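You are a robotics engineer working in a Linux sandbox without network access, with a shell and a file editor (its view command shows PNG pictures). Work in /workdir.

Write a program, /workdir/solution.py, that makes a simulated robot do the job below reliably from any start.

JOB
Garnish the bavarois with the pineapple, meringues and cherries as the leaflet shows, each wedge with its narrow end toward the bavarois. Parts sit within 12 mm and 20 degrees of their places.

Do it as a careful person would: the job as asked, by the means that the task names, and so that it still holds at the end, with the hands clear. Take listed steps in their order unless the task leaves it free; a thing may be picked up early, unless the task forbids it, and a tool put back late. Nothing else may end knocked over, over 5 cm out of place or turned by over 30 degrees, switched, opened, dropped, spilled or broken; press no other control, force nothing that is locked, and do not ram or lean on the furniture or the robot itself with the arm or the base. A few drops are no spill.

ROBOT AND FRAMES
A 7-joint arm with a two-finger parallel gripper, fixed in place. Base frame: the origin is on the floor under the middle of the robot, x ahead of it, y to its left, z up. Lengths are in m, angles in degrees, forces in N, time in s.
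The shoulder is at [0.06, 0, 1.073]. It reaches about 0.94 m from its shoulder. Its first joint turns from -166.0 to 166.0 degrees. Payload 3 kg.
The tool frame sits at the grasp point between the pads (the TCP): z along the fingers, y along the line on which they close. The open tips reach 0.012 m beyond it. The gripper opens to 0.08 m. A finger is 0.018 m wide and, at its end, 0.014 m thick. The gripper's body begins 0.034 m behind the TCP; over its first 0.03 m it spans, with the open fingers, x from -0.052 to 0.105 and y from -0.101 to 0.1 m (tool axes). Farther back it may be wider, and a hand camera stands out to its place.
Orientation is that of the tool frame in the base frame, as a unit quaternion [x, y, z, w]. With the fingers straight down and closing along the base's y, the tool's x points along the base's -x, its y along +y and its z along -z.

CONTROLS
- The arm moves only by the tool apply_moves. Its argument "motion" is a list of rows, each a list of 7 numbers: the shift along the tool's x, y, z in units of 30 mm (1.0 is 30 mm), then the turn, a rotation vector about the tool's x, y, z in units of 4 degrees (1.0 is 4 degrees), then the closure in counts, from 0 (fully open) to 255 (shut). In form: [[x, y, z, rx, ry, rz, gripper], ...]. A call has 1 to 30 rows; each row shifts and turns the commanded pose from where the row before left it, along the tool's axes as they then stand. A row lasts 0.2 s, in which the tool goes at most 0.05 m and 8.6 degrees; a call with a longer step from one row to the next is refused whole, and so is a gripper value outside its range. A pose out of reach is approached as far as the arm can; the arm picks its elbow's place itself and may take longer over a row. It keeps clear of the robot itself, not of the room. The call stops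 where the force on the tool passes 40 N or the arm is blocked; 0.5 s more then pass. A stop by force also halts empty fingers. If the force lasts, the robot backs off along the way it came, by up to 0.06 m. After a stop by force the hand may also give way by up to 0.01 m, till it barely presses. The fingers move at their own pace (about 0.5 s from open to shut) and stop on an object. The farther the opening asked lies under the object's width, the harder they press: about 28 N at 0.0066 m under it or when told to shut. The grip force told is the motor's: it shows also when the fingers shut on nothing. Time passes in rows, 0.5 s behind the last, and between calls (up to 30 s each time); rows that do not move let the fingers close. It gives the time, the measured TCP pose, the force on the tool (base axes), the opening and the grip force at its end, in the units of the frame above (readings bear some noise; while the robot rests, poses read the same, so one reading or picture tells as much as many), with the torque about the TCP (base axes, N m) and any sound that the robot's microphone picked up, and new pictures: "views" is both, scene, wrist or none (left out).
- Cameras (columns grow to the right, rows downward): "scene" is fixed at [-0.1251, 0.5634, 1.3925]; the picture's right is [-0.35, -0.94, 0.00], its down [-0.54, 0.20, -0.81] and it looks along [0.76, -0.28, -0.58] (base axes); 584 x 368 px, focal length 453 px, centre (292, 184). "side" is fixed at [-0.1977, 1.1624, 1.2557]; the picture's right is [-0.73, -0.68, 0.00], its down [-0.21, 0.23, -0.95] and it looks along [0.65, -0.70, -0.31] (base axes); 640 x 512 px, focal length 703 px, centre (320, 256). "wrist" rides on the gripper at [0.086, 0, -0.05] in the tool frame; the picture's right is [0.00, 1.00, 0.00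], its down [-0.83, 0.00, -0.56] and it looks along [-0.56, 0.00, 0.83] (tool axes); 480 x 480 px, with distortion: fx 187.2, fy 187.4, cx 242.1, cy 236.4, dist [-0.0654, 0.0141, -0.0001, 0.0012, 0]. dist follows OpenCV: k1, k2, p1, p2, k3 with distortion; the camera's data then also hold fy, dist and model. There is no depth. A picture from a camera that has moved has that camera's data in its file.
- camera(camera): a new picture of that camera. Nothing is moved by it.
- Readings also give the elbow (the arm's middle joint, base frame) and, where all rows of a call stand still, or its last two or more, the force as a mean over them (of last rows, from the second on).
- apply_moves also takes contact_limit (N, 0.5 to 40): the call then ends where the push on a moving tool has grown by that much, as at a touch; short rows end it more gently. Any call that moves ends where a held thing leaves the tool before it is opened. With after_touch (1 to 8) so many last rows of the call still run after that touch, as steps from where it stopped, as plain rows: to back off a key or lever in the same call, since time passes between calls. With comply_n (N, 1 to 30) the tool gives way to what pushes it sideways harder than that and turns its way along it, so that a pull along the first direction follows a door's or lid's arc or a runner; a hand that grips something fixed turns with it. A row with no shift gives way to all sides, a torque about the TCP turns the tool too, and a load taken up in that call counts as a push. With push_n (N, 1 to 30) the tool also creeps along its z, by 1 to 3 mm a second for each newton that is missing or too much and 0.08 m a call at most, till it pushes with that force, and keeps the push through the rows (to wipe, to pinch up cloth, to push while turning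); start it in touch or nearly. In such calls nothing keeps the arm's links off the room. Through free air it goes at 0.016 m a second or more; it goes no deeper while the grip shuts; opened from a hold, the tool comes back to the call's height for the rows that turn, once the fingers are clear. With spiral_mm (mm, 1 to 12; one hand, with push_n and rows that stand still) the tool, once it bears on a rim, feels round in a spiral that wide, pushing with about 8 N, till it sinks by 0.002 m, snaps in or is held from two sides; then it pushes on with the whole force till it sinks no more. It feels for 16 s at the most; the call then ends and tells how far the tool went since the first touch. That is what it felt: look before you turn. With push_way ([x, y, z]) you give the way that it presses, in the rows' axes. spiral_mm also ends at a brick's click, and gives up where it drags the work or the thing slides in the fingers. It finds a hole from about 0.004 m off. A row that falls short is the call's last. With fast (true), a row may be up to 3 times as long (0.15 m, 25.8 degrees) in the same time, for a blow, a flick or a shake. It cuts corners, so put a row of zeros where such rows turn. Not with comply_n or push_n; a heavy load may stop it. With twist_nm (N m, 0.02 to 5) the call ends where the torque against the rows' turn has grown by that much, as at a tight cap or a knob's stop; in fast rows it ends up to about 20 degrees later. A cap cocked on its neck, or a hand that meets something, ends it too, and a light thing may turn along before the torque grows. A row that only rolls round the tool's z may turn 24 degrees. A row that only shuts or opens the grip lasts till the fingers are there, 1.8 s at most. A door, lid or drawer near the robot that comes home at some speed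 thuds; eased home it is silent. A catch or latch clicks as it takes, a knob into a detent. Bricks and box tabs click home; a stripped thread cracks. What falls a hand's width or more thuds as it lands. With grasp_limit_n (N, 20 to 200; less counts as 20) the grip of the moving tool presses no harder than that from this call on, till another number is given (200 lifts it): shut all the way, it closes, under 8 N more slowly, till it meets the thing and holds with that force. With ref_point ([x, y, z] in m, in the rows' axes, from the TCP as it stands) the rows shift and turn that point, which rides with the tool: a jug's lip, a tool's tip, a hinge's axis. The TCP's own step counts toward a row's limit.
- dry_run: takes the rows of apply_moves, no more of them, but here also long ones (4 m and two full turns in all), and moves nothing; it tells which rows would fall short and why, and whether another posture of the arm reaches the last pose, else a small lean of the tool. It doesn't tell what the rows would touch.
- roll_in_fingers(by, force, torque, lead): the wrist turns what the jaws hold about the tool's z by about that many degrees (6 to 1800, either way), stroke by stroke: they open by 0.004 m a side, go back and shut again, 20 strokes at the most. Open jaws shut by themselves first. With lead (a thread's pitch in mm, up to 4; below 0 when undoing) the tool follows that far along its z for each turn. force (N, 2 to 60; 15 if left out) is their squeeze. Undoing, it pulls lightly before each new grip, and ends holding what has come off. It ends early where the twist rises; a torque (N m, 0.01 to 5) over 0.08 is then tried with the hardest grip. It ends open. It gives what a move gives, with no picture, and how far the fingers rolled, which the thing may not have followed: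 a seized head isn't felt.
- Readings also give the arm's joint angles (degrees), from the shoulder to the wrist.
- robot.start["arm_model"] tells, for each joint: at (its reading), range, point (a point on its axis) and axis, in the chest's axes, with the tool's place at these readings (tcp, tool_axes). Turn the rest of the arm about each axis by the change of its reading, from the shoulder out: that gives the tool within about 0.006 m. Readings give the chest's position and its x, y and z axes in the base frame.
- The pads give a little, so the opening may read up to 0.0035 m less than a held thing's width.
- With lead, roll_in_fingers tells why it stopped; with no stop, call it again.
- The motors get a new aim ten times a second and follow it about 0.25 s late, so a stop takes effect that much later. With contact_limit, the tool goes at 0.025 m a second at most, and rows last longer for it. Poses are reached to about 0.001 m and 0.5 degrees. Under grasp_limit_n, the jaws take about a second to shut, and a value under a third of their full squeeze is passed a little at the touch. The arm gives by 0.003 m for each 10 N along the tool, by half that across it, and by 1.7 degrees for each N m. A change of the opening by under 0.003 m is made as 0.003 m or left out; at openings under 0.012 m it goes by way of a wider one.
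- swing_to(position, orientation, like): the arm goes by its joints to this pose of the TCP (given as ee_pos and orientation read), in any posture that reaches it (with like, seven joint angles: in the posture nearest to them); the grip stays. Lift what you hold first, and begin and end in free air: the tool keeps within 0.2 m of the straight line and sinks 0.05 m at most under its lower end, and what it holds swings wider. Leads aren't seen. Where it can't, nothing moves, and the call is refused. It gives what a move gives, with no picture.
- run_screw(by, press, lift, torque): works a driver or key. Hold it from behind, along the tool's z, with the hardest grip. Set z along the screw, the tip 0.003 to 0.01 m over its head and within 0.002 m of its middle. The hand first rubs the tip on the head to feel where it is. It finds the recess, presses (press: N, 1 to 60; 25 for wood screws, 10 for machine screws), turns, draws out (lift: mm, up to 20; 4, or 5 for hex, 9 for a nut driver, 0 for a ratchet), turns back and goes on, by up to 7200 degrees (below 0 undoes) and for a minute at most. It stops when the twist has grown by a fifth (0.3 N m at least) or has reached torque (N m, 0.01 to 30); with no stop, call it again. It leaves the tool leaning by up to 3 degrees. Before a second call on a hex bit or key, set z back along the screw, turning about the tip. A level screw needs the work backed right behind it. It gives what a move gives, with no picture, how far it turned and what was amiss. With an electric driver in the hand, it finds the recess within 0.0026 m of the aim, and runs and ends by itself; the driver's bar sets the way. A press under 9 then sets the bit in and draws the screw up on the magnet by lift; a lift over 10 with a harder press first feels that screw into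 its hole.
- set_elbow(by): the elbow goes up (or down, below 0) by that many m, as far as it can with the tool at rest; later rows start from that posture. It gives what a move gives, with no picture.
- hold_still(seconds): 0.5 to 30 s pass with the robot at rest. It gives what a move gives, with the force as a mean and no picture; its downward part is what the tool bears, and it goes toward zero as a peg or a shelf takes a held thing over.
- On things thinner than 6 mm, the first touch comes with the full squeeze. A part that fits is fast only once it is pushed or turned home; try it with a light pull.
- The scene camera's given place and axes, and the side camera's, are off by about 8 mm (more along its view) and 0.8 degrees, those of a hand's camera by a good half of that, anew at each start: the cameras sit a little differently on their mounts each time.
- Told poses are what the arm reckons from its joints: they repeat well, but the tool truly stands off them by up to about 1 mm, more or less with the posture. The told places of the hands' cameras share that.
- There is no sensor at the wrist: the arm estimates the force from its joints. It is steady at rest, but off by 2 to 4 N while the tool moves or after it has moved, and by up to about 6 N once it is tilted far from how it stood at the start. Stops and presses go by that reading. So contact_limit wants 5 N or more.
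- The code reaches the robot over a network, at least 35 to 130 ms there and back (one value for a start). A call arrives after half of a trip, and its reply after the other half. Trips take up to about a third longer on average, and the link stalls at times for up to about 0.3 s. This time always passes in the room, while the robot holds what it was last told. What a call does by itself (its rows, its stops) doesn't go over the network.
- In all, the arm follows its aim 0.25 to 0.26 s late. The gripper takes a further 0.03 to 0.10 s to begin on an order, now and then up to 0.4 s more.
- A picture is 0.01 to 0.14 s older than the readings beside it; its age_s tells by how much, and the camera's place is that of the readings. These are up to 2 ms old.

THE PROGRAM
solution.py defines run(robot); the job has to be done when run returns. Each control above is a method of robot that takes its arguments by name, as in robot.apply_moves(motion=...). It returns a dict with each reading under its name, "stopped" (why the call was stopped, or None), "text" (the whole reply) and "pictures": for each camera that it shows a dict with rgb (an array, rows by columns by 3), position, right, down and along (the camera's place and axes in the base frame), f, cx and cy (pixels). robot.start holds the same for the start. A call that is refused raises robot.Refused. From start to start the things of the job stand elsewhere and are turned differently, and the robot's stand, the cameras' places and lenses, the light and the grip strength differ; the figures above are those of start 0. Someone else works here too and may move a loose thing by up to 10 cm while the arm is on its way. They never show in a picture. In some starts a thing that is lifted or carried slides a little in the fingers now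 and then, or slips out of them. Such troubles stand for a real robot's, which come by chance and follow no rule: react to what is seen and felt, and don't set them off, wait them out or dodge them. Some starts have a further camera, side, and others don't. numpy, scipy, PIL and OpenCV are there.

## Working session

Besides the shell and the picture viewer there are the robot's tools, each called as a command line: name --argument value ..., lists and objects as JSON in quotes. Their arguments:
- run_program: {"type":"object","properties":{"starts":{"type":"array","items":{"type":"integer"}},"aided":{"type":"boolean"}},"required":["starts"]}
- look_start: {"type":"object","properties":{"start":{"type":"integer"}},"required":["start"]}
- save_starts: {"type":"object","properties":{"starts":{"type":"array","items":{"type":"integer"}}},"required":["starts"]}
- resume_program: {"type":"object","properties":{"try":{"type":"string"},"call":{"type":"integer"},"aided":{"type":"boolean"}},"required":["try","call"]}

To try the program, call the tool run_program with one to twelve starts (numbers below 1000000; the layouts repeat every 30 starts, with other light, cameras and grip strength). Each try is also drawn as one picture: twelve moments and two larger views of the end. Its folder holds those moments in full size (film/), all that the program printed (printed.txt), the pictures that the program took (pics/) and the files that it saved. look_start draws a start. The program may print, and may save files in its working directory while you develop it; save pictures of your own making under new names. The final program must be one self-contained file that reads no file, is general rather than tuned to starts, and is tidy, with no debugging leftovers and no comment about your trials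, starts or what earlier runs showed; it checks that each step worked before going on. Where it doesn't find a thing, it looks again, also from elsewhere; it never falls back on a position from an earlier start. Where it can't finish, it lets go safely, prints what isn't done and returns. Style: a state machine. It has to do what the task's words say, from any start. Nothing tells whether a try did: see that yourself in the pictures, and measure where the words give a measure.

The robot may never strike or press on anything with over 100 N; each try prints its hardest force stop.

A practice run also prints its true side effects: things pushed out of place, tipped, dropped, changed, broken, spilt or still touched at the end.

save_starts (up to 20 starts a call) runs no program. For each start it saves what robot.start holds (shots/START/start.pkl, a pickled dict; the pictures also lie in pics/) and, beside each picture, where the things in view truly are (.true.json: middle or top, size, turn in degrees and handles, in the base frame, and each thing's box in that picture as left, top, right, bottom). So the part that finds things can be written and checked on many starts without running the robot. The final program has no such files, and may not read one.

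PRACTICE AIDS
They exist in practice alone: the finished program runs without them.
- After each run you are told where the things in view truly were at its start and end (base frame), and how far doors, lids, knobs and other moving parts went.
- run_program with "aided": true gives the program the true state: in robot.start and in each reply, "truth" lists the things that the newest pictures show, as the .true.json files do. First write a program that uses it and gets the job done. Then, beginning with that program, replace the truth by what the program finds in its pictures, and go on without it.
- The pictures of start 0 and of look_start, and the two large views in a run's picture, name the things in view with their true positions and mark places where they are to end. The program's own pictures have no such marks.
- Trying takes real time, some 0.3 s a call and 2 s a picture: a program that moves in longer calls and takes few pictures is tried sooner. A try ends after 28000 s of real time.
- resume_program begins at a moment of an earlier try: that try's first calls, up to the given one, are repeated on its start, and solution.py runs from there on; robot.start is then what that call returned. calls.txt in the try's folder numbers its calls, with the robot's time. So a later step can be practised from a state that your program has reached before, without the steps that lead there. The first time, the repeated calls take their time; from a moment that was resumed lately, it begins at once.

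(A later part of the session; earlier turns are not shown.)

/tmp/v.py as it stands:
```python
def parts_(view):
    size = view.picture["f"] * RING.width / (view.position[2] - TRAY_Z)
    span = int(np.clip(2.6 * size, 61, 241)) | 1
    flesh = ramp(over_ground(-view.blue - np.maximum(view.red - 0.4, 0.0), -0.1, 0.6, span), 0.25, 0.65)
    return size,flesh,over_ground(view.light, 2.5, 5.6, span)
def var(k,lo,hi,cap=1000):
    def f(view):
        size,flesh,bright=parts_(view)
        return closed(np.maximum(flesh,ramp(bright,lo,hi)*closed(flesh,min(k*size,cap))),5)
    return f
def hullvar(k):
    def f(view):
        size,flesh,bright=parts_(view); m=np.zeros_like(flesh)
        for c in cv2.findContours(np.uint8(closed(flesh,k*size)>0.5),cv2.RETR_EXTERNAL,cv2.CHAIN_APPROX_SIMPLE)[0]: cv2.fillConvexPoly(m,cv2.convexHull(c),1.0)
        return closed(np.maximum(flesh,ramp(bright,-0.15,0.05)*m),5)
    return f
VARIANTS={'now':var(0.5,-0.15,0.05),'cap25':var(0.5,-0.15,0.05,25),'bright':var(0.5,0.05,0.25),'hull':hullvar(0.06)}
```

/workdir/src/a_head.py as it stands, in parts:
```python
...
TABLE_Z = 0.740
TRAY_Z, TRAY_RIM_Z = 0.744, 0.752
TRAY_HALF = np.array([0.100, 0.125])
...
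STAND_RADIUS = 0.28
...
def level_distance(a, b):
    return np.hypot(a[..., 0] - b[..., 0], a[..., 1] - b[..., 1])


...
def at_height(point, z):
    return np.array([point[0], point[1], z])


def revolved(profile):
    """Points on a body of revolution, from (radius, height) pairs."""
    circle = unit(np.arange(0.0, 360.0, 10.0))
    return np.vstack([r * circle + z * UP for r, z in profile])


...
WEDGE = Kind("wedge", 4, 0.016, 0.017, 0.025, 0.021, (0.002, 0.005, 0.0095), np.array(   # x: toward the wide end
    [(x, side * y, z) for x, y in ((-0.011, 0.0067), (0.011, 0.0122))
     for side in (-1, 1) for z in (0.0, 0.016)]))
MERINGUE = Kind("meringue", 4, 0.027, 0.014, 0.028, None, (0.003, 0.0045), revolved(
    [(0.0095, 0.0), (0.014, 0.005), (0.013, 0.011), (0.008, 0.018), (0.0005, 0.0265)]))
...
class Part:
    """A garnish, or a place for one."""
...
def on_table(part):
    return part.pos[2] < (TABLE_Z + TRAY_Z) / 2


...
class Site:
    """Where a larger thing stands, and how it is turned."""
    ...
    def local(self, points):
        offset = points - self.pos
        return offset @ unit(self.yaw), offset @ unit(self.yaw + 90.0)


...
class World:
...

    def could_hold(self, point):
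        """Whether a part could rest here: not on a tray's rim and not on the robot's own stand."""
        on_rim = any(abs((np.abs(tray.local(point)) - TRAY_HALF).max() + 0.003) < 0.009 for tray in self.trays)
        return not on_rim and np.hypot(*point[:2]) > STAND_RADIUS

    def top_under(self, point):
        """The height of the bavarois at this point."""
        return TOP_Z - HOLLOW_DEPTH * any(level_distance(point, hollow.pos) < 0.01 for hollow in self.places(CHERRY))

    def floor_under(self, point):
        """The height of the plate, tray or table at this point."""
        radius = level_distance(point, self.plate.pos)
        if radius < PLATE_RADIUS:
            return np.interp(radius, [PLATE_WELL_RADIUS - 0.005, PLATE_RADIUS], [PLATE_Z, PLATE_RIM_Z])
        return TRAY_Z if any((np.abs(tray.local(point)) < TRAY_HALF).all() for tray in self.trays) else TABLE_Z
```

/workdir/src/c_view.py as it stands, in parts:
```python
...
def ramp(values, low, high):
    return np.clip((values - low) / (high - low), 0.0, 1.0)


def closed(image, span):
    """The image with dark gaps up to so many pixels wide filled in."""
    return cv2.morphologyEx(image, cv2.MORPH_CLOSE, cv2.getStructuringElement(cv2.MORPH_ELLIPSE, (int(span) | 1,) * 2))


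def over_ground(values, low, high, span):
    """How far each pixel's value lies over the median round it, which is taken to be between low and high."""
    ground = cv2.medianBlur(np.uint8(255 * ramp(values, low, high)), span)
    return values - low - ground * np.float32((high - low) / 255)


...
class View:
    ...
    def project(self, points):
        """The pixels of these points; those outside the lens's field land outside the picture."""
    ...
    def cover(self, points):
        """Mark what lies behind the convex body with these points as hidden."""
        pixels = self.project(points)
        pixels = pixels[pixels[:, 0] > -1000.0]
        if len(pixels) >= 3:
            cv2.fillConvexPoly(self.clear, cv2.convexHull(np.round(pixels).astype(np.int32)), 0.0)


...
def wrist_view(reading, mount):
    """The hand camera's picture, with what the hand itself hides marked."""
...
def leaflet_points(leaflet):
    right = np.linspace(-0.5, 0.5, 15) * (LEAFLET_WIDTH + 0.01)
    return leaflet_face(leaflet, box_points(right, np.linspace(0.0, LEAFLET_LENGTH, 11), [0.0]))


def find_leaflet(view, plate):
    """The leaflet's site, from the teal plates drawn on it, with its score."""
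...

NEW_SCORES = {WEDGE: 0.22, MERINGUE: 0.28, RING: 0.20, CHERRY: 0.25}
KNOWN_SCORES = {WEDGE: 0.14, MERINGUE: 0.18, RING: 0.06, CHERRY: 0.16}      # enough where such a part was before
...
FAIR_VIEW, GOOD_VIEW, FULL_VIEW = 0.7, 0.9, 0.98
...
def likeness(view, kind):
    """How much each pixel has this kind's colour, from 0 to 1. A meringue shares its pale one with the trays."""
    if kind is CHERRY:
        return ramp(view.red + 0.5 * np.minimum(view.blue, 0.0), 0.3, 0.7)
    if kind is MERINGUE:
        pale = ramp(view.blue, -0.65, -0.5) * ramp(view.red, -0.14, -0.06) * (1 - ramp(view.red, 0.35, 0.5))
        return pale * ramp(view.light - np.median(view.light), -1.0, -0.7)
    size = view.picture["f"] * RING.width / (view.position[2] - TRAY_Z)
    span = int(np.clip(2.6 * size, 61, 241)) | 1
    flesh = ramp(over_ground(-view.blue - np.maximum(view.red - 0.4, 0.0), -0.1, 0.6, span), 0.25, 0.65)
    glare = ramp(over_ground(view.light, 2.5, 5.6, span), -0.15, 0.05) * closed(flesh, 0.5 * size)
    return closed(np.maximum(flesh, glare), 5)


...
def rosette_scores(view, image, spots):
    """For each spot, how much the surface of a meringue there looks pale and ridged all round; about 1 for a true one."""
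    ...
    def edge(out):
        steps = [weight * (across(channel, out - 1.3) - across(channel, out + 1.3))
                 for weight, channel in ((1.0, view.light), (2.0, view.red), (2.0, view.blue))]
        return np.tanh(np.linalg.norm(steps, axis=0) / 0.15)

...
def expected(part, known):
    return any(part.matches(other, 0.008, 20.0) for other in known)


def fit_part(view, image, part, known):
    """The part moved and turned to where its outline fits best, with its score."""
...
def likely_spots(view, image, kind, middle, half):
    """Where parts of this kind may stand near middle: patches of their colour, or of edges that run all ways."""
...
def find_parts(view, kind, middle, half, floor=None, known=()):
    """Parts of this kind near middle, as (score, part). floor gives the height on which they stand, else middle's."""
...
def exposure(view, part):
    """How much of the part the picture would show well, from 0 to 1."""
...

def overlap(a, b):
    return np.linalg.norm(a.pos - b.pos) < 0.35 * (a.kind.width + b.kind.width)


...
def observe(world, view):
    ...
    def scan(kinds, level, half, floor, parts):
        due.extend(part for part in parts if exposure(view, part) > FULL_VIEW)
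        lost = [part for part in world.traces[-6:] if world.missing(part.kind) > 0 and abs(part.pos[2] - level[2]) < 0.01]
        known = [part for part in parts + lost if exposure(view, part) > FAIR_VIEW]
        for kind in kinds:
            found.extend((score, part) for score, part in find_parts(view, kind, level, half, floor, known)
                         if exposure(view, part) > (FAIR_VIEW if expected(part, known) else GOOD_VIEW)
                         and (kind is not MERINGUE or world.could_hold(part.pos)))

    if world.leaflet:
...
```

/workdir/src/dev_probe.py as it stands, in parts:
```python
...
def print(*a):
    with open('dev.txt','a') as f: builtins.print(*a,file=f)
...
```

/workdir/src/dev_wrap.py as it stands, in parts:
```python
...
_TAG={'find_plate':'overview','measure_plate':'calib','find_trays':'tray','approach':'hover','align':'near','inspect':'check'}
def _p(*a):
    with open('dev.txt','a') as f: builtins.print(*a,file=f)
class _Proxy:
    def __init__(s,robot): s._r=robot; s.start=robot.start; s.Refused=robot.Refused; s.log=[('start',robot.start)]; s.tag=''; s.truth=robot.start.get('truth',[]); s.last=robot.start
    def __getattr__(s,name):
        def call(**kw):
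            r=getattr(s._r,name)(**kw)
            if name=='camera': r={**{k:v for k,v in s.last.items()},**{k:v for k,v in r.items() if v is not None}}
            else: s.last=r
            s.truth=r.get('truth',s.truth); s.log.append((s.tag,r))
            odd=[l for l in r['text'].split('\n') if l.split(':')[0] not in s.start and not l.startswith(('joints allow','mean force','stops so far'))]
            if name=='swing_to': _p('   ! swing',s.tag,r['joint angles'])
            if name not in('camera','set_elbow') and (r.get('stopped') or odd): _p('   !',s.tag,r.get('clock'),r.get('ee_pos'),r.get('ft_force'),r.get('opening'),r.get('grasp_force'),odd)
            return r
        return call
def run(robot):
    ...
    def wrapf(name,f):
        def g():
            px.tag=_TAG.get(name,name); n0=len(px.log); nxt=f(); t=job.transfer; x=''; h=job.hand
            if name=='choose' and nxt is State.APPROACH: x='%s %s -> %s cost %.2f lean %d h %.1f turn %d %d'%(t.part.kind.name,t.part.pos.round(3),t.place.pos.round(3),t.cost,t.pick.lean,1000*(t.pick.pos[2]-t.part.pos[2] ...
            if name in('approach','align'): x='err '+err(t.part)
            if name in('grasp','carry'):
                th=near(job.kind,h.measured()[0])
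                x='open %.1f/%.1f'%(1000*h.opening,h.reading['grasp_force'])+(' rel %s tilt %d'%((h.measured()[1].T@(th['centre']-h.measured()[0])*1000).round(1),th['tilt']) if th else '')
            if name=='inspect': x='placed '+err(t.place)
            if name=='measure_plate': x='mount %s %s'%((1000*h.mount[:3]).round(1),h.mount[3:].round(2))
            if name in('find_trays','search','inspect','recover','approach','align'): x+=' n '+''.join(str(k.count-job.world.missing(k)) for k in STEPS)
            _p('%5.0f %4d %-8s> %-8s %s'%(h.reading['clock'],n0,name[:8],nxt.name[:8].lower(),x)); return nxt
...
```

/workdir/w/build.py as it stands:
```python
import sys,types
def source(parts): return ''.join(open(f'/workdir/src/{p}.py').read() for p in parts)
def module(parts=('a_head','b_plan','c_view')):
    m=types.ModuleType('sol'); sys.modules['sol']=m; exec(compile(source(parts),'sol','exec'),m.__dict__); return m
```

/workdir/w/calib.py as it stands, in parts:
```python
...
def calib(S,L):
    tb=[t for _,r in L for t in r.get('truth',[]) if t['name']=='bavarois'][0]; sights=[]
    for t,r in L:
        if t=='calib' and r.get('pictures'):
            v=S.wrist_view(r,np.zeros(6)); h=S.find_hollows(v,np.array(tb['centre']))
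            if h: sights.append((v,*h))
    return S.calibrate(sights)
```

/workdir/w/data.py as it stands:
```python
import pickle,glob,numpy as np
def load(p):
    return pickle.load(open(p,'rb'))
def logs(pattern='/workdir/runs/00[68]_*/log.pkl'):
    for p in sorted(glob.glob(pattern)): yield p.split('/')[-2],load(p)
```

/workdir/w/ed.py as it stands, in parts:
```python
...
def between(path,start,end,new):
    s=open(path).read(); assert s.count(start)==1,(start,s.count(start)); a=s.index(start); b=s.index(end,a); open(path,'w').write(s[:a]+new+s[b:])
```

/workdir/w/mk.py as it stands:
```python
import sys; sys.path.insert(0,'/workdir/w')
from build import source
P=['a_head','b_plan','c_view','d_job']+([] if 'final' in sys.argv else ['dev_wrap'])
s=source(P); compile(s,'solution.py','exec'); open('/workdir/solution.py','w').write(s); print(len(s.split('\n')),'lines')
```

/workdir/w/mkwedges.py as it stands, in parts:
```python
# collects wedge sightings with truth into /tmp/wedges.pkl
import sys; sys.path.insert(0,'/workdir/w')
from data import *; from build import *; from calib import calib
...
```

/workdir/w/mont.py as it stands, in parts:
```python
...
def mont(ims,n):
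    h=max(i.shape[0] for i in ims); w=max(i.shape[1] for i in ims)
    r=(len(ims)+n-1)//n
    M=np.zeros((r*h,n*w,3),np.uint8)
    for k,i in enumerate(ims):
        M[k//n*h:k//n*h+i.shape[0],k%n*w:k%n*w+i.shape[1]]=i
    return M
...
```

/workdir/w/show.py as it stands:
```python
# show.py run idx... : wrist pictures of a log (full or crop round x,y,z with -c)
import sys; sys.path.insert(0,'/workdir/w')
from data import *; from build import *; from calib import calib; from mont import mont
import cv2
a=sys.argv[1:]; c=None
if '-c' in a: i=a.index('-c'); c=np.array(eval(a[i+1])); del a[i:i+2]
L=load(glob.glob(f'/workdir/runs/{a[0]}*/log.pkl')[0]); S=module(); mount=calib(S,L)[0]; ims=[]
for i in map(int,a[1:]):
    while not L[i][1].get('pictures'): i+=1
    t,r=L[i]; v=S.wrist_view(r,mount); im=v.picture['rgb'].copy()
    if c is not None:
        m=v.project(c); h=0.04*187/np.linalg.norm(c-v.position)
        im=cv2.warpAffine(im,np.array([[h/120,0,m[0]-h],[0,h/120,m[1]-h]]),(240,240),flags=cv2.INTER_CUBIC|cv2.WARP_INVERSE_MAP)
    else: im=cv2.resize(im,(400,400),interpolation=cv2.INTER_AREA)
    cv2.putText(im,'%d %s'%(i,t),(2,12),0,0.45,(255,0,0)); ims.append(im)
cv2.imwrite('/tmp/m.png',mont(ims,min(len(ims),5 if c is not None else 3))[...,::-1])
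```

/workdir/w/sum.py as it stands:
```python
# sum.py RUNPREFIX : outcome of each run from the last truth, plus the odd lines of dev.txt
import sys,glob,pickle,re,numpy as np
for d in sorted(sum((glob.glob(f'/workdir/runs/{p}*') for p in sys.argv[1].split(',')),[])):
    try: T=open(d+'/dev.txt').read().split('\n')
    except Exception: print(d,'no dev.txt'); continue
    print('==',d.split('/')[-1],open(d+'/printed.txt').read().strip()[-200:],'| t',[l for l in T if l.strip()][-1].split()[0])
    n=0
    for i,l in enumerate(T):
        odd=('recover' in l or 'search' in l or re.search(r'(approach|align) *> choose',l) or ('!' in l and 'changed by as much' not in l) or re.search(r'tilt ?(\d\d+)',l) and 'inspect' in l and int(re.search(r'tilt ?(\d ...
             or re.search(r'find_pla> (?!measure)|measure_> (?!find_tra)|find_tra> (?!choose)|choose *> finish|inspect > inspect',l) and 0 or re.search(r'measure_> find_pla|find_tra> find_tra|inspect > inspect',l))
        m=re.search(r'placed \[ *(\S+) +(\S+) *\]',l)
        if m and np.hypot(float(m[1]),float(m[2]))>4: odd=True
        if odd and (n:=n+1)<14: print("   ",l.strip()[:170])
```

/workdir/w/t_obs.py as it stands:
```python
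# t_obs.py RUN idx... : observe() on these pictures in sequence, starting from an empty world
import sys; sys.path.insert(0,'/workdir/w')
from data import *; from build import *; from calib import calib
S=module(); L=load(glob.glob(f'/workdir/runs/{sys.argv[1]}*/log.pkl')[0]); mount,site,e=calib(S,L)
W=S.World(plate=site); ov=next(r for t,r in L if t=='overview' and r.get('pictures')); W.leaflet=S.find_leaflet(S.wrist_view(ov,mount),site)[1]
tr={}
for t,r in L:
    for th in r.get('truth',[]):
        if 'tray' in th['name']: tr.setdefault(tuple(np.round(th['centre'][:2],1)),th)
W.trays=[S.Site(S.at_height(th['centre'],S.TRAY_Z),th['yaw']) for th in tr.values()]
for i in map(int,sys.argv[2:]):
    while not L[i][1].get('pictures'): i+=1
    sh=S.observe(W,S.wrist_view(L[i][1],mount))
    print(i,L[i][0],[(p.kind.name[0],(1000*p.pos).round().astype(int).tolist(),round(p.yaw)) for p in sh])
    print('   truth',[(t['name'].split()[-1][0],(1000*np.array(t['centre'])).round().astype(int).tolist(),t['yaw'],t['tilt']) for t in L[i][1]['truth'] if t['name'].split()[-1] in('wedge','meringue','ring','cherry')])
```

View /tmp/m.png

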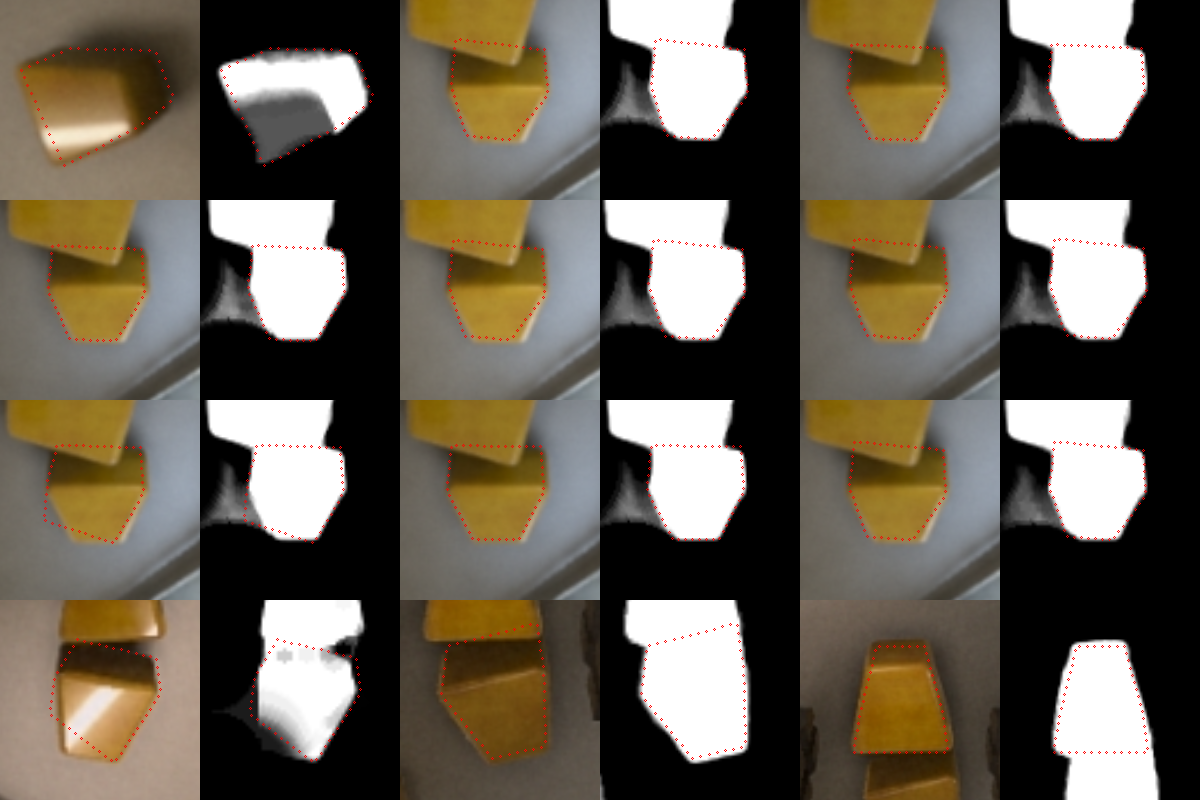

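```bash
cd /workdir && sed -i '$d' /tmp/v.py && echo "VARIANTS={'c35b0':var(0.5,0.0,0.2,35),'c27b-':var(0.5,-0.05,0.15,27),'c45b':var(0.5,0.05,0.25,45)}" >> /tmp/v.py && python3 w/t_w2.py /tmp/v.py; python3 w/t_obs.py 031_start22 14 15 16 17 18 19 20 | cut -c1-420; awk '$2<=22' runs/031_start22/dev.txt | cut -c1-150
```

```text
c35b0 n 843 bad yaw 1 score<.22 10 <.14 9 p5 score 0.49 pos p50/p95 1.2 2.4 yaw p95 3.0 {'hover': 1, 'near': 0, 'check': 0, 'tray': 0}
c27b- n 843 bad yaw 1 score<.22 10 <.14 9 p5 score 0.49 pos p50/p95 1.2 2.4 yaw p95 3.0 {'hover': 1, 'near': 0, 'check': 0, 'tray': 0}
c45b n 843 bad yaw 1 score<.22 10 <.14 9 p5 score 0.49 pos p50/p95 1.2 2.4 yaw p95 3.0 {'hover': 1, 'near': 0, 'check': 0, 'tray': 0}
14 tray [('r', [12, 645, 744], 0), ('w', [-26, 563, 744], -56), ('w', [64, 571, 744], -150), ('w', [-20, 491, 744], 104), ('w', [70, 499, 744], 26)]
   truth [('r', [11, 645, 751], 5.0, 0), ('w', [69, 499, 752], 25.0, 0), ('m', [608, 640, 757], 0.0, 0), ('c', [608, 521, 753], 0.0, 0), ('w', [-20, 491, 752], 105.0, 0), ('m', [518, 641, 757], 0.0, 0), ('c', [518, 522, 753], 0.0, 0), ('w', [63, 571, 752], -150.0, 0), ('m', [608, 578, 757], 0.0, 0), ('c', [607, 468, 753], 0.0, 0), ('w', [-27, 563, 752], -55.0, 0), ('m', [518, 579, 757], 0.0, 0), ('c', [517, 469, 753]
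17 tray [('r', [12, 645, 744], 0), ('w', [-27, 563, 744], -56), ('w', [-20, 491, 744], 107), ('w', [64, 571, 744], -148), ('w', [70, 499, 744], 26)]
   truth [('r', [11, 645, 751], 5.0, 0), ('w', [69, 499, 752], 25.0, 0), ('m', [608, 640, 757], 0.0, 0), ('c', [608, 521, 753], 0.0, 0), ('w', [-20, 491, 752], 105.0, 0), ('m', [518, 641, 757], 0.0, 0), ('c', [518, 522, 753], 0.0, 0), ('w', [63, 571, 752], -150.0, 0), ('m', [608, 578, 757], 0.0, 0), ('c', [607, 468, 753], 0.0, 0), ('w', [-27, 563, 752], -55.0, 0), ('m', [518, 579, 757], 0.0, 0), ('c', [517, 469, 753]
17 tray [('r', [12, 645, 744], 0), ('w', [-27, 563, 744], -56), ('w', [-20, 491, 744], 107), ('w', [64, 571, 744], -148), ('w', [70, 499, 744], 26)]
   truth [('r', [11, 645, 751], 5.0, 0), ('w', [69, 499, 752], 25.0, 0), ('m', [608, 640, 757], 0.0, 0), ('c', [608, 521, 753], 0.0, 0), ('w', [-20, 491, 752], 105.0, 0), ('m', [518, 641, 757], 0.0, 0), ('c', [518, 522, 753], 0.0, 0), ('w', [63, 571, 752], -150.0, 0), ('m', [608, 578, 757], 0.0, 0), ('c', [607, 468, 753], 0.0, 0), ('w', [-27, 563, 752], -55.0, 0), ('m', [518, 579, 757], 0.0, 0), ('c', [517, 469, 753]
17 tray [('r', [12, 645, 744], 0), ('w', [-27, 563, 744], -56), ('w', [-20, 491, 744], 107), ('w', [64, 571, 744], -148), ('w', [70, 499, 744], 26)]
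   truth [('r', [11, 645, 751], 5.0, 0), ('w', [69, 499, 752], 25.0, 0), ('m', [608, 640, 757], 0.0, 0), ('c', [608, 521, 753], 0.0, 0), ('w', [-20, 491, 752], 105.0, 0), ('m', [518, 641, 757], 0.0, 0), ('c', [518, 522, 753], 0.0, 0), ('w', [63, 571, 752], -150.0, 0), ('m', [608, 578, 757], 0.0, 0), ('c', [607, 468, 753], 0.0, 0), ('w', [-27, 563, 752], -55.0, 0), ('m', [518, 579, 757], 0.0, 0), ('c', [517, 469, 753]
19 tray [('c', [609, 468, 744], 0), ('c', [609, 521, 744], 0), ('c', [519, 521, 744], 0), ('c', [518, 468, 744], 0), ('m', [608, 641, 744], 0), ('m', [609, 578, 744], 0), ('m', [519, 578, 744], 0)]
   truth [('r', [11, 645, 751], 5.0, 0), ('w', [69, 499, 752], 25.0, 0), ('m', [608, 640, 757], 0.0, 0), ('c', [608, 521, 753], 0.0, 0), ('w', [-20, 491, 752], 105.0, 0), ('m', [518, 641, 757], 0.0, 0), ('c', [518, 522, 753], 0.0, 0), ('w', [63, 571, 752], -150.0, 0), ('m', [608, 578, 757], 0.0, 0), ('c', [607, 468, 753], 0.0, 0), ('w', [-27, 563, 752], -55.0, 0), ('m', [518, 579, 757], 0.0, 0), ('c', [517, 469, 753]
19 tray [('c', [609, 468, 744], 0), ('c', [609, 521, 744], 0), ('c', [519, 521, 744], 0), ('c', [518, 468, 744], 0), ('m', [608, 640, 744], 0), ('m', [609, 578, 744], 0), ('m', [519, 578, 744], 0)]
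   truth [('r', [11, 645, 751], 5.0, 0), ('w', [69, 499, 752], 25.0, 0), ('m', [608, 640, 757], 0.0, 0), ('c', [608, 521, 753], 0.0, 0), ('w', [-20, 491, 752], 105.0, 0), ('m', [518, 641, 757], 0.0, 0), ('c', [518, 522, 753], 0.0, 0), ('w', [63, 571, 752], -150.0, 0), ('m', [608, 578, 757], 0.0, 0), ('c', [607, 468, 753], 0.0, 0), ('w', [-27, 563, 752], -55.0, 0), ('m', [518, 579, 757], 0.0, 0), ('c', [517, 469, 753]
21 tray [('c', [609, 521, 744], 0), ('c', [518, 521, 744], 0), ('c', [609, 468, 744], 0), ('c', [518, 469, 744], 0), ('m', [609, 578, 744], 0), ('m', [519, 579, 744], 0), ('m', [608, 640, 744], 0)]
   truth [('r', [11, 645, 751], 5.0, 0), ('w', [69, 499, 752], 25.0, 0), ('m', [608, 640, 757], 0.0, 0), ('c', [608, 521, 753], 0.0, 0), ('w', [-20, 491, 752], 105.0, 0), ('m', [518, 641, 757], 0.0, 0), ('c', [518, 522, 753], 0.0, 0), ('w', [63, 571, 752], -150.0, 0), ('m', [608, 578, 757], 0.0, 0), ('c', [607, 468, 753], 0.0, 0), ('w', [-27, 563, 752], -55.0, 0), ('m', [518, 579, 757], 0.0, 0), ('c', [517, 469, 753]
    4    1 find_pla> measure_ 
   24    3 measure_> find_tra mount [ 8.5 -3.4 -4. ] [-0.21  0.21  0.07]
   43   12 find_tra> choose    n 4314
   43   22 choose  > approach wedge [-0.02   0.491  0.744] -> [0.414 0.568 0.748] cost 0.37 lean 20 h 16.4 turn 6 -58
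   49   22 approach> align    err [-0.8 -0.2] y-1 n 4314
```

```bash
cd /workdir && cat > /tmp/e.py <<'E'
import sys; sys.path.insert(0,'/workdir/w'); from ed import *
sub(C,"glare = ramp(over_ground(view.light, 2.5, 5.6, span), -0.15, 0.05) * closed(flesh, 0.5 * size)","glare = ramp(over_ground(view.light, 2.5, 5.6, span), 0.0, 0.2) * closed(flesh, min(0.5 * size, 35))")
E
python3 /tmp/e.py; cat > w/t_mer.py <<'E'
# t_mer.py PREFIXES : scores of true meringues in tray / search / check views; the worst are shown
import sys,os; sys.path.insert(0,'/workdir/w')
from data import *; from build import *; from calib import calib; from mont import mont
from multiprocessing import Pool
import cv2; cv2.setNumThreads(1)
S=module(); exec(os.environ.get('X',''),S.__dict__)
def one(p):
    L=load(p); mount,site,e=calib(S,L); out=[]; n=0
    for i,(t,r) in enumerate(L):
        if not r.get('pictures') or t not in('check','tray','hover','near'): continue
        if t=='check':
            n+=1
            if n not in(8,12): continue
        v=S.wrist_view(r,mount); v.cover(site.pos+S.revolved([(S.FOOT_RADIUS-0.002,S.PLATE_Z),(S.TOP_RADIUS+0.001,S.TOP_Z)])); im=None
        for th in r['truth']:
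            if 'meringue' not in th['name'] or th['tilt']>3: continue
            part=S.Part(S.MERINGUE,np.array(th['centre'])-0.0133*S.UP)
            if S.exposure(v,part)<0.98 or (t in('hover','near') and S.level_distance(part.pos,np.array(r['ee_pos']))>0.02): continue
            if im is None: im=S.likeness(v,S.MERINGUE)*v.clear; spots=S.likely_spots(v,im,S.MERINGUE,S.at_height(v.position,S.TRAY_Z),0.27)
            sc,f=S.fit_part(v,im,part,[]); ro=float(S.rosette_scores(v,im,f.pos[None,None])[0,0])
            m=v.project(part.pos+0.01*S.UP); h=0.028*187/np.linalg.norm(part.pos-v.position); M=np.array([[h/60,0,m[0]-h],[0,h/60,m[1]-h]])
            tile=np.vstack([cv2.warpAffine(x,M,(120,120),flags=cv2.INTER_LINEAR|cv2.WARP_INVERSE_MAP) for x in (v.picture['rgb'],np.uint8(np.dstack([255*im]*3)))])
            cand=len(spots) and S.level_distance(spots,part.pos).min()<0.014
            out.append((sc,ro,cand,'%s:%d'%(p.split('/')[-2],i),t,1000*S.level_distance(f.pos,part.pos),tile))
    return out
R=sum(Pool(2).map(one,sorted(sum((glob.glob(f'/workdir/runs/{p}*/log.pkl') for p in sys.argv[1].split(',')),[]))),[])
for t in('tray','check','hover','near'):
    a=np.array([r[0] for r in R if r[4]==t]); print(t,len(a),np.percentile(a,[0,2,10,50]).round(2),'no candidate',sum(not r[2] for r in R if r[4]==t))
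R.sort(key=lambda r:r[0]*bool(r[2] or r[4]!='tray'))
for r in R[:10]: print('%.2f ros %.2f'%r[:2],*r[2:5],'%.1f'%r[5])
cv2.imwrite('/tmp/m.png',mont([r[-1] for r in R[:10]],10)[...,::-1])
E
python3 w/t_mer.py 027,030,031
```

```text
tray 224 [0.2  0.25 0.34 0.47] no candidate 2
check 63 [0.3  0.32 0.38 0.54] no candidate 1
hover 105 [0.22 0.3  0.42 0.51] no candidate 11
near 97 [0.24 0.35 0.42 0.52] no candidate 20
0.40 ros 0.93 False 027_start9:18 tray 1.9
0.42 ros 0.90 False 031_start27:18 tray 2.3
0.20 ros 0.76 True 030_start14:21 tray 2.1
0.22 ros 0.62 True 027_start11:153 hover 9.4
0.23 ros 0.69 True 030_start13:24 tray 2.7
0.24 ros 0.82 True 031_start15:127 near 0.0
0.24 ros 0.89 True 027_start10:18 tray 0.9
0.25 ros 0.66 True 030_start16:17 tray 0.8
0.25 ros 0.83 True 031_start22:21 tray 1.1
0.26 ros 0.71 True 031_start22:19 tray 0.6
```

View /tmp/m.png

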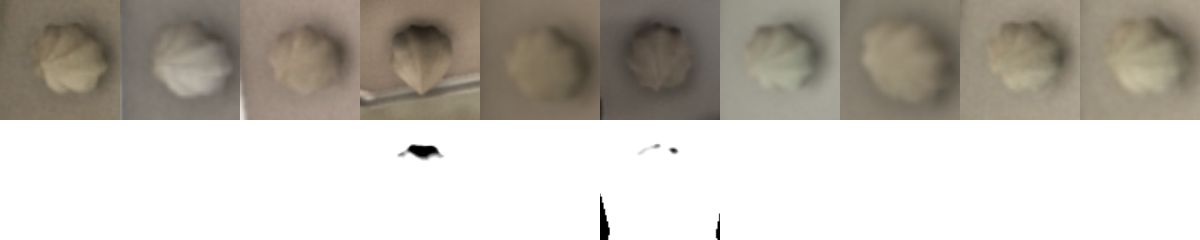

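```bash
cd /workdir && cat > w/t_mfp.py <<'E'
# t_mfp.py PREFIXES : false meringues by where they lie
import sys,os; sys.path.insert(0,'/workdir/w')
from data import *; from build import *; from calib import calib; from mont import mont
from multiprocessing import Pool
import cv2; cv2.setNumThreads(1)
S=module(); S.NEW_SCORES[S.MERINGUE]=0.12; exec(os.environ.get('X',''),S.__dict__)
def one(p):
    L=load(p); mount,site,e=calib(S,L); out=[]; n=0
    W=S.World(plate=site); ov=next(r for t,r in L if t=='overview' and r.get('pictures')); W.leaflet=S.find_leaflet(S.wrist_view(ov,mount),site)[1]
    tr={}
    for t,r in L:
        for th in r.get('truth',[]):
            if 'tray' in th['name']: tr.setdefault(tuple(np.round(th['centre'][:2],1)),th)
    W.trays=[S.Site(S.at_height(th['centre'],S.TRAY_Z),th['yaw']) for th in tr.values()]
    for i,(t,r) in enumerate(L):
        if not r.get('pictures') or t not in('check','tray','hover','near','search'): continue
        n+=1
        if t!='search' and n%2: continue
        v=S.wrist_view(r,mount); v.cover(S.leaflet_points(W.leaflet)); v.cover(site.pos+S.revolved([(S.FOOT_RADIUS-0.002,S.PLATE_Z),(S.TOP_RADIUS+0.001,S.TOP_Z)]))
        reach=np.sqrt(max(S.SIGHT**2-(v.position[2]-S.TRAY_Z)**2,0))
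        for sc,part in S.find_parts(v,S.MERINGUE,S.at_height(v.position,S.TRAY_Z),reach,W.floor_under):
            if S.exposure(v,part)<0.9 or not W.could_hold(part.pos): continue
            if any(S.level_distance(part.pos,np.array(th['centre']))<0.35*(0.028+max(th['size'][:2])) for th in r['truth'] if th['name'].split()[-1] in('wedge','meringue','ring','cherry')): continue
            m=v.project(part.pos+0.01*S.UP); h=0.028*187/np.linalg.norm(part.pos-v.position); M=np.array([[h/60,0,m[0]-h],[0,h/60,m[1]-h]])
            out.append((sc,'table' if S.on_table(part) else 'tray' if part.pos[2]<0.746 else 'plate','%s:%d'%(p.split('/')[-2],i),cv2.warpAffine(v.picture['rgb'],M,(120,120),flags=cv2.INTER_LINEAR|cv2.WARP_INVERSE_MAP)))
    return out
R=sum(Pool(2).map(one,sorted(sum((glob.glob(f'/workdir/runs/{p}*/log.pkl') for p in sys.argv[1].split(',')),[]))),[]); R.sort(key=lambda r:-r[0]); ims=[]
for w in('tray','plate','table'):
    a=[r for r in R if r[1]==w]; print(w,len(a),[round(r[0],2) for r in a[:10]]); ims+=[r[-1] for r in a[:10]]+[np.zeros((120,120,3),np.uint8)]*(10-len(a[:10]))
cv2.imwrite('/tmp/m.png',mont(ims,10)[...,::-1])
E
time python3 w/t_mfp.py 027,030,031
```

```text
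tray 386 [np.float64(0.26), np.float64(0.25), np.float64(0.24), np.float64(0.22), np.float64(0.22), np.float64(0.21), np.float64(0.2), np.float64(0.2), np.float64(0.2), np.float64(0.2)]
plate 43 [np.float64(0.19), np.float64(0.19), np.float64(0.19), np.float64(0.18), np.float64(0.17), np.float64(0.17), np.float64(0.17), np.float64(0.17), np.float64(0.17), np.float64(0.17)]
table 729 [np.float64(0.31), np.float64(0.3), np.float64(0.3), np.float64(0.29), np.float64(0.29), np.float64(0.29), np.float64(0.29), np.float64(0.29), np.float64(0.29), np.float64(0.29)]
real	2m40.726s
user	4m57.035s
sys	0m12.993s
```

View /tmp/m.png

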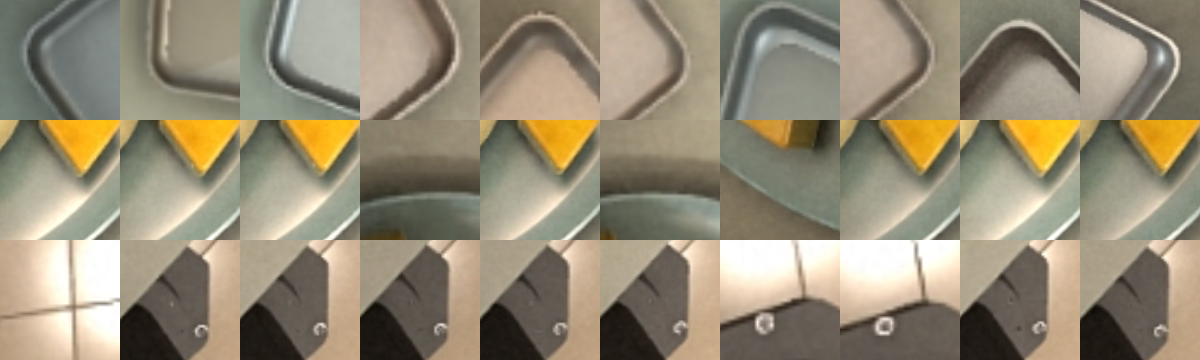

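```bash
cd /workdir && sed -i "s/'table' if S.on_table(part) else 'tray' if part.pos\[2\]<0.746 else 'plate'/'mid' if any((np.abs(y.local(part.pos))<S.TRAY_HALF-0.028).all() for y in W.trays) else 'table' if S.on_table(part) else 'tray' if part.pos[2]<0.746 else 'plate'/; s/for w in('tray','plate','table')/for w in('mid',)/; s/\[round(r\[0\],2) for/[round(float(r[0]),2) for/" w/t_mfp.py && python3 w/t_mfp.py 027,030,031
```

```text
mid 35 [0.15, 0.15, 0.15, 0.15, 0.14, 0.14, 0.14, 0.14, 0.14, 0.13]
```

View /tmp/m.png

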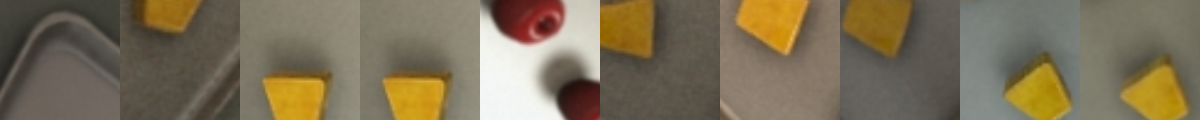

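```bash
cd /workdir && cat > /tmp/e.py <<'E'
import sys; sys.path.insert(0,'/workdir/w'); from ed import *
sub(C,"NEW_SCORES = {WEDGE: 0.22, MERINGUE: 0.28,","NEW_SCORES = {WEDGE: 0.22, MERINGUE: 0.19,")
sub(C,'''                         if exposure(view, part) > (FAIR_VIEW if expected(part, known) else GOOD_VIEW)
                         and (kind is not MERINGUE or world.could_hold(part.pos)))
''','''                         if (exposure(view, part) > FAIR_VIEW if expected(part, known)
                             else exposure(view, part) > GOOD_VIEW and credible(world, score, part)))
''')
sub(C,'''def overlap(a, b):''','''def credible(world, score, part):
    """Whether to believe a new find. A tray's rim or corner, or a mark on the floor, may look like a meringue."""
    if part.kind is not MERINGUE or world.tray_margin(part.pos) > 0.028:
        return True
    return score > 0.28 and abs(world.tray_margin(part.pos) - 0.003) > 0.009 and np.hypot(*part.pos[:2]) > STAND_RADIUS


def overlap(a, b):''')
between(A,'''    def could_hold(self, point):''','''    def top_under(''','''    def tray_margin(self, point):
        """How far this point lies inside a tray's edge."""
        return max(((TRAY_HALF - np.abs(tray.local(point))).min() for tray in self.trays), default=-np.inf)

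''')
sub(A,"return TRAY_Z if any((np.abs(tray.local(point)) < TRAY_HALF).all() for tray in self.trays) else TABLE_Z","return TRAY_Z if self.tray_margin(point) > 0 else TABLE_Z")
E
python3 /tmp/e.py; python3 w/show.py 030_start18 103 105 123 125 127 -c '(0.858,0.082,0.755)'
```

```text
(no output)
```

View /tmp/m.png

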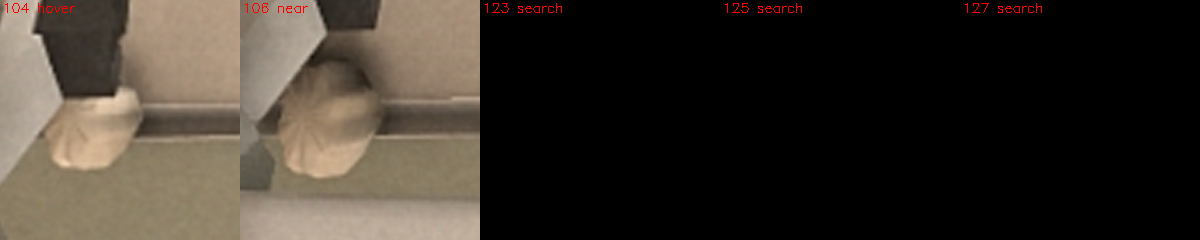

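```bash
cd /workdir && python3 - <<'E'
s=open('src/dev_wrap.py').read()
s=s.replace('''            r=getattr(s._r,name)(**kw)
''','''            r=s.drop(kw) if name=='apply_moves' and s.tag=='carry' and s.due else getattr(s._r,name)(**kw)
''')
s=s.replace('''    def __getattr__(s,name):''','''    due=False
    def drop(s,kw):
        s.due=False; rows=kw['motion']; k=int(_RNG.integers(0,max(len(rows)-3,1))); c=rows[0][6]
        rows=rows[:k]+[r[:6]+[c-30] for r in rows[k:k+2]]+[[0.0]*6+[c-30],[0.0]*6+[c]]
        r=s._r.apply_moves(motion=rows); s._r.hold_still(seconds=1.0); T=s._r.camera(camera='scene')['truth']+s._r.camera(camera='wrist')['truth']
        _p('   DROP at',r['ee_pos'],r.get('sound'),{(t['name'][-6:],*t['centre'],t['tilt']) for t in T if t['name'] in _NAMES and t['tilt']>20})
        return {**r,'stopped':'stopped: the held thing left the tool'}
    def __getattr__(s,name):''',1)
s=s.replace("def _p(*a):","_RNG=np.random.default_rng(); _DROPS={} #DROPS\ndef _p(*a):",1)
s=s.replace('''n0=len(px.log); nxt=f();''','''n0=len(px.log)
            if name=='carry' and _DROPS.get(job.kind.name,0)>0 and _RNG.random()<0.6: _DROPS[job.kind.name]-=1; px.due=True
            nxt=f();''')
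open('src/dev_wrap.py','w').write(s)
s=open('w/mk.py').read()
s=s.replace("s=source(P);","s=source(P)\nfor a in sys.argv[1:]:\n    if a.startswith('drop='): s=s.replace('_DROPS={} #DROPS','_DROPS=dict(zip((\"wedge\",\"meringue\",\"ring\",\"cherry\"),map(int,%r)))'%a[5:])\n").replace(" compile(s","compile(s")
open('w/mk.py','w').write(s)
s=open('w/sum.py').read()
s=s.replace("odd=('recover' in l","odd=('DROP' in l or 'recover' in l").replace("<14","<int(sys.argv[2] if len(sys.argv)>2 else 14)")
open('w/sum.py','w').write(s)
E
python3 w/mk.py drop=2112 && grep -n "_DROPS=" solution.py
```

```text
1406 lines
1355:_RNG=np.random.default_rng(); _DROPS=dict(zip(("wedge","meringue","ring","cherry"),map(int,'2112')))
```

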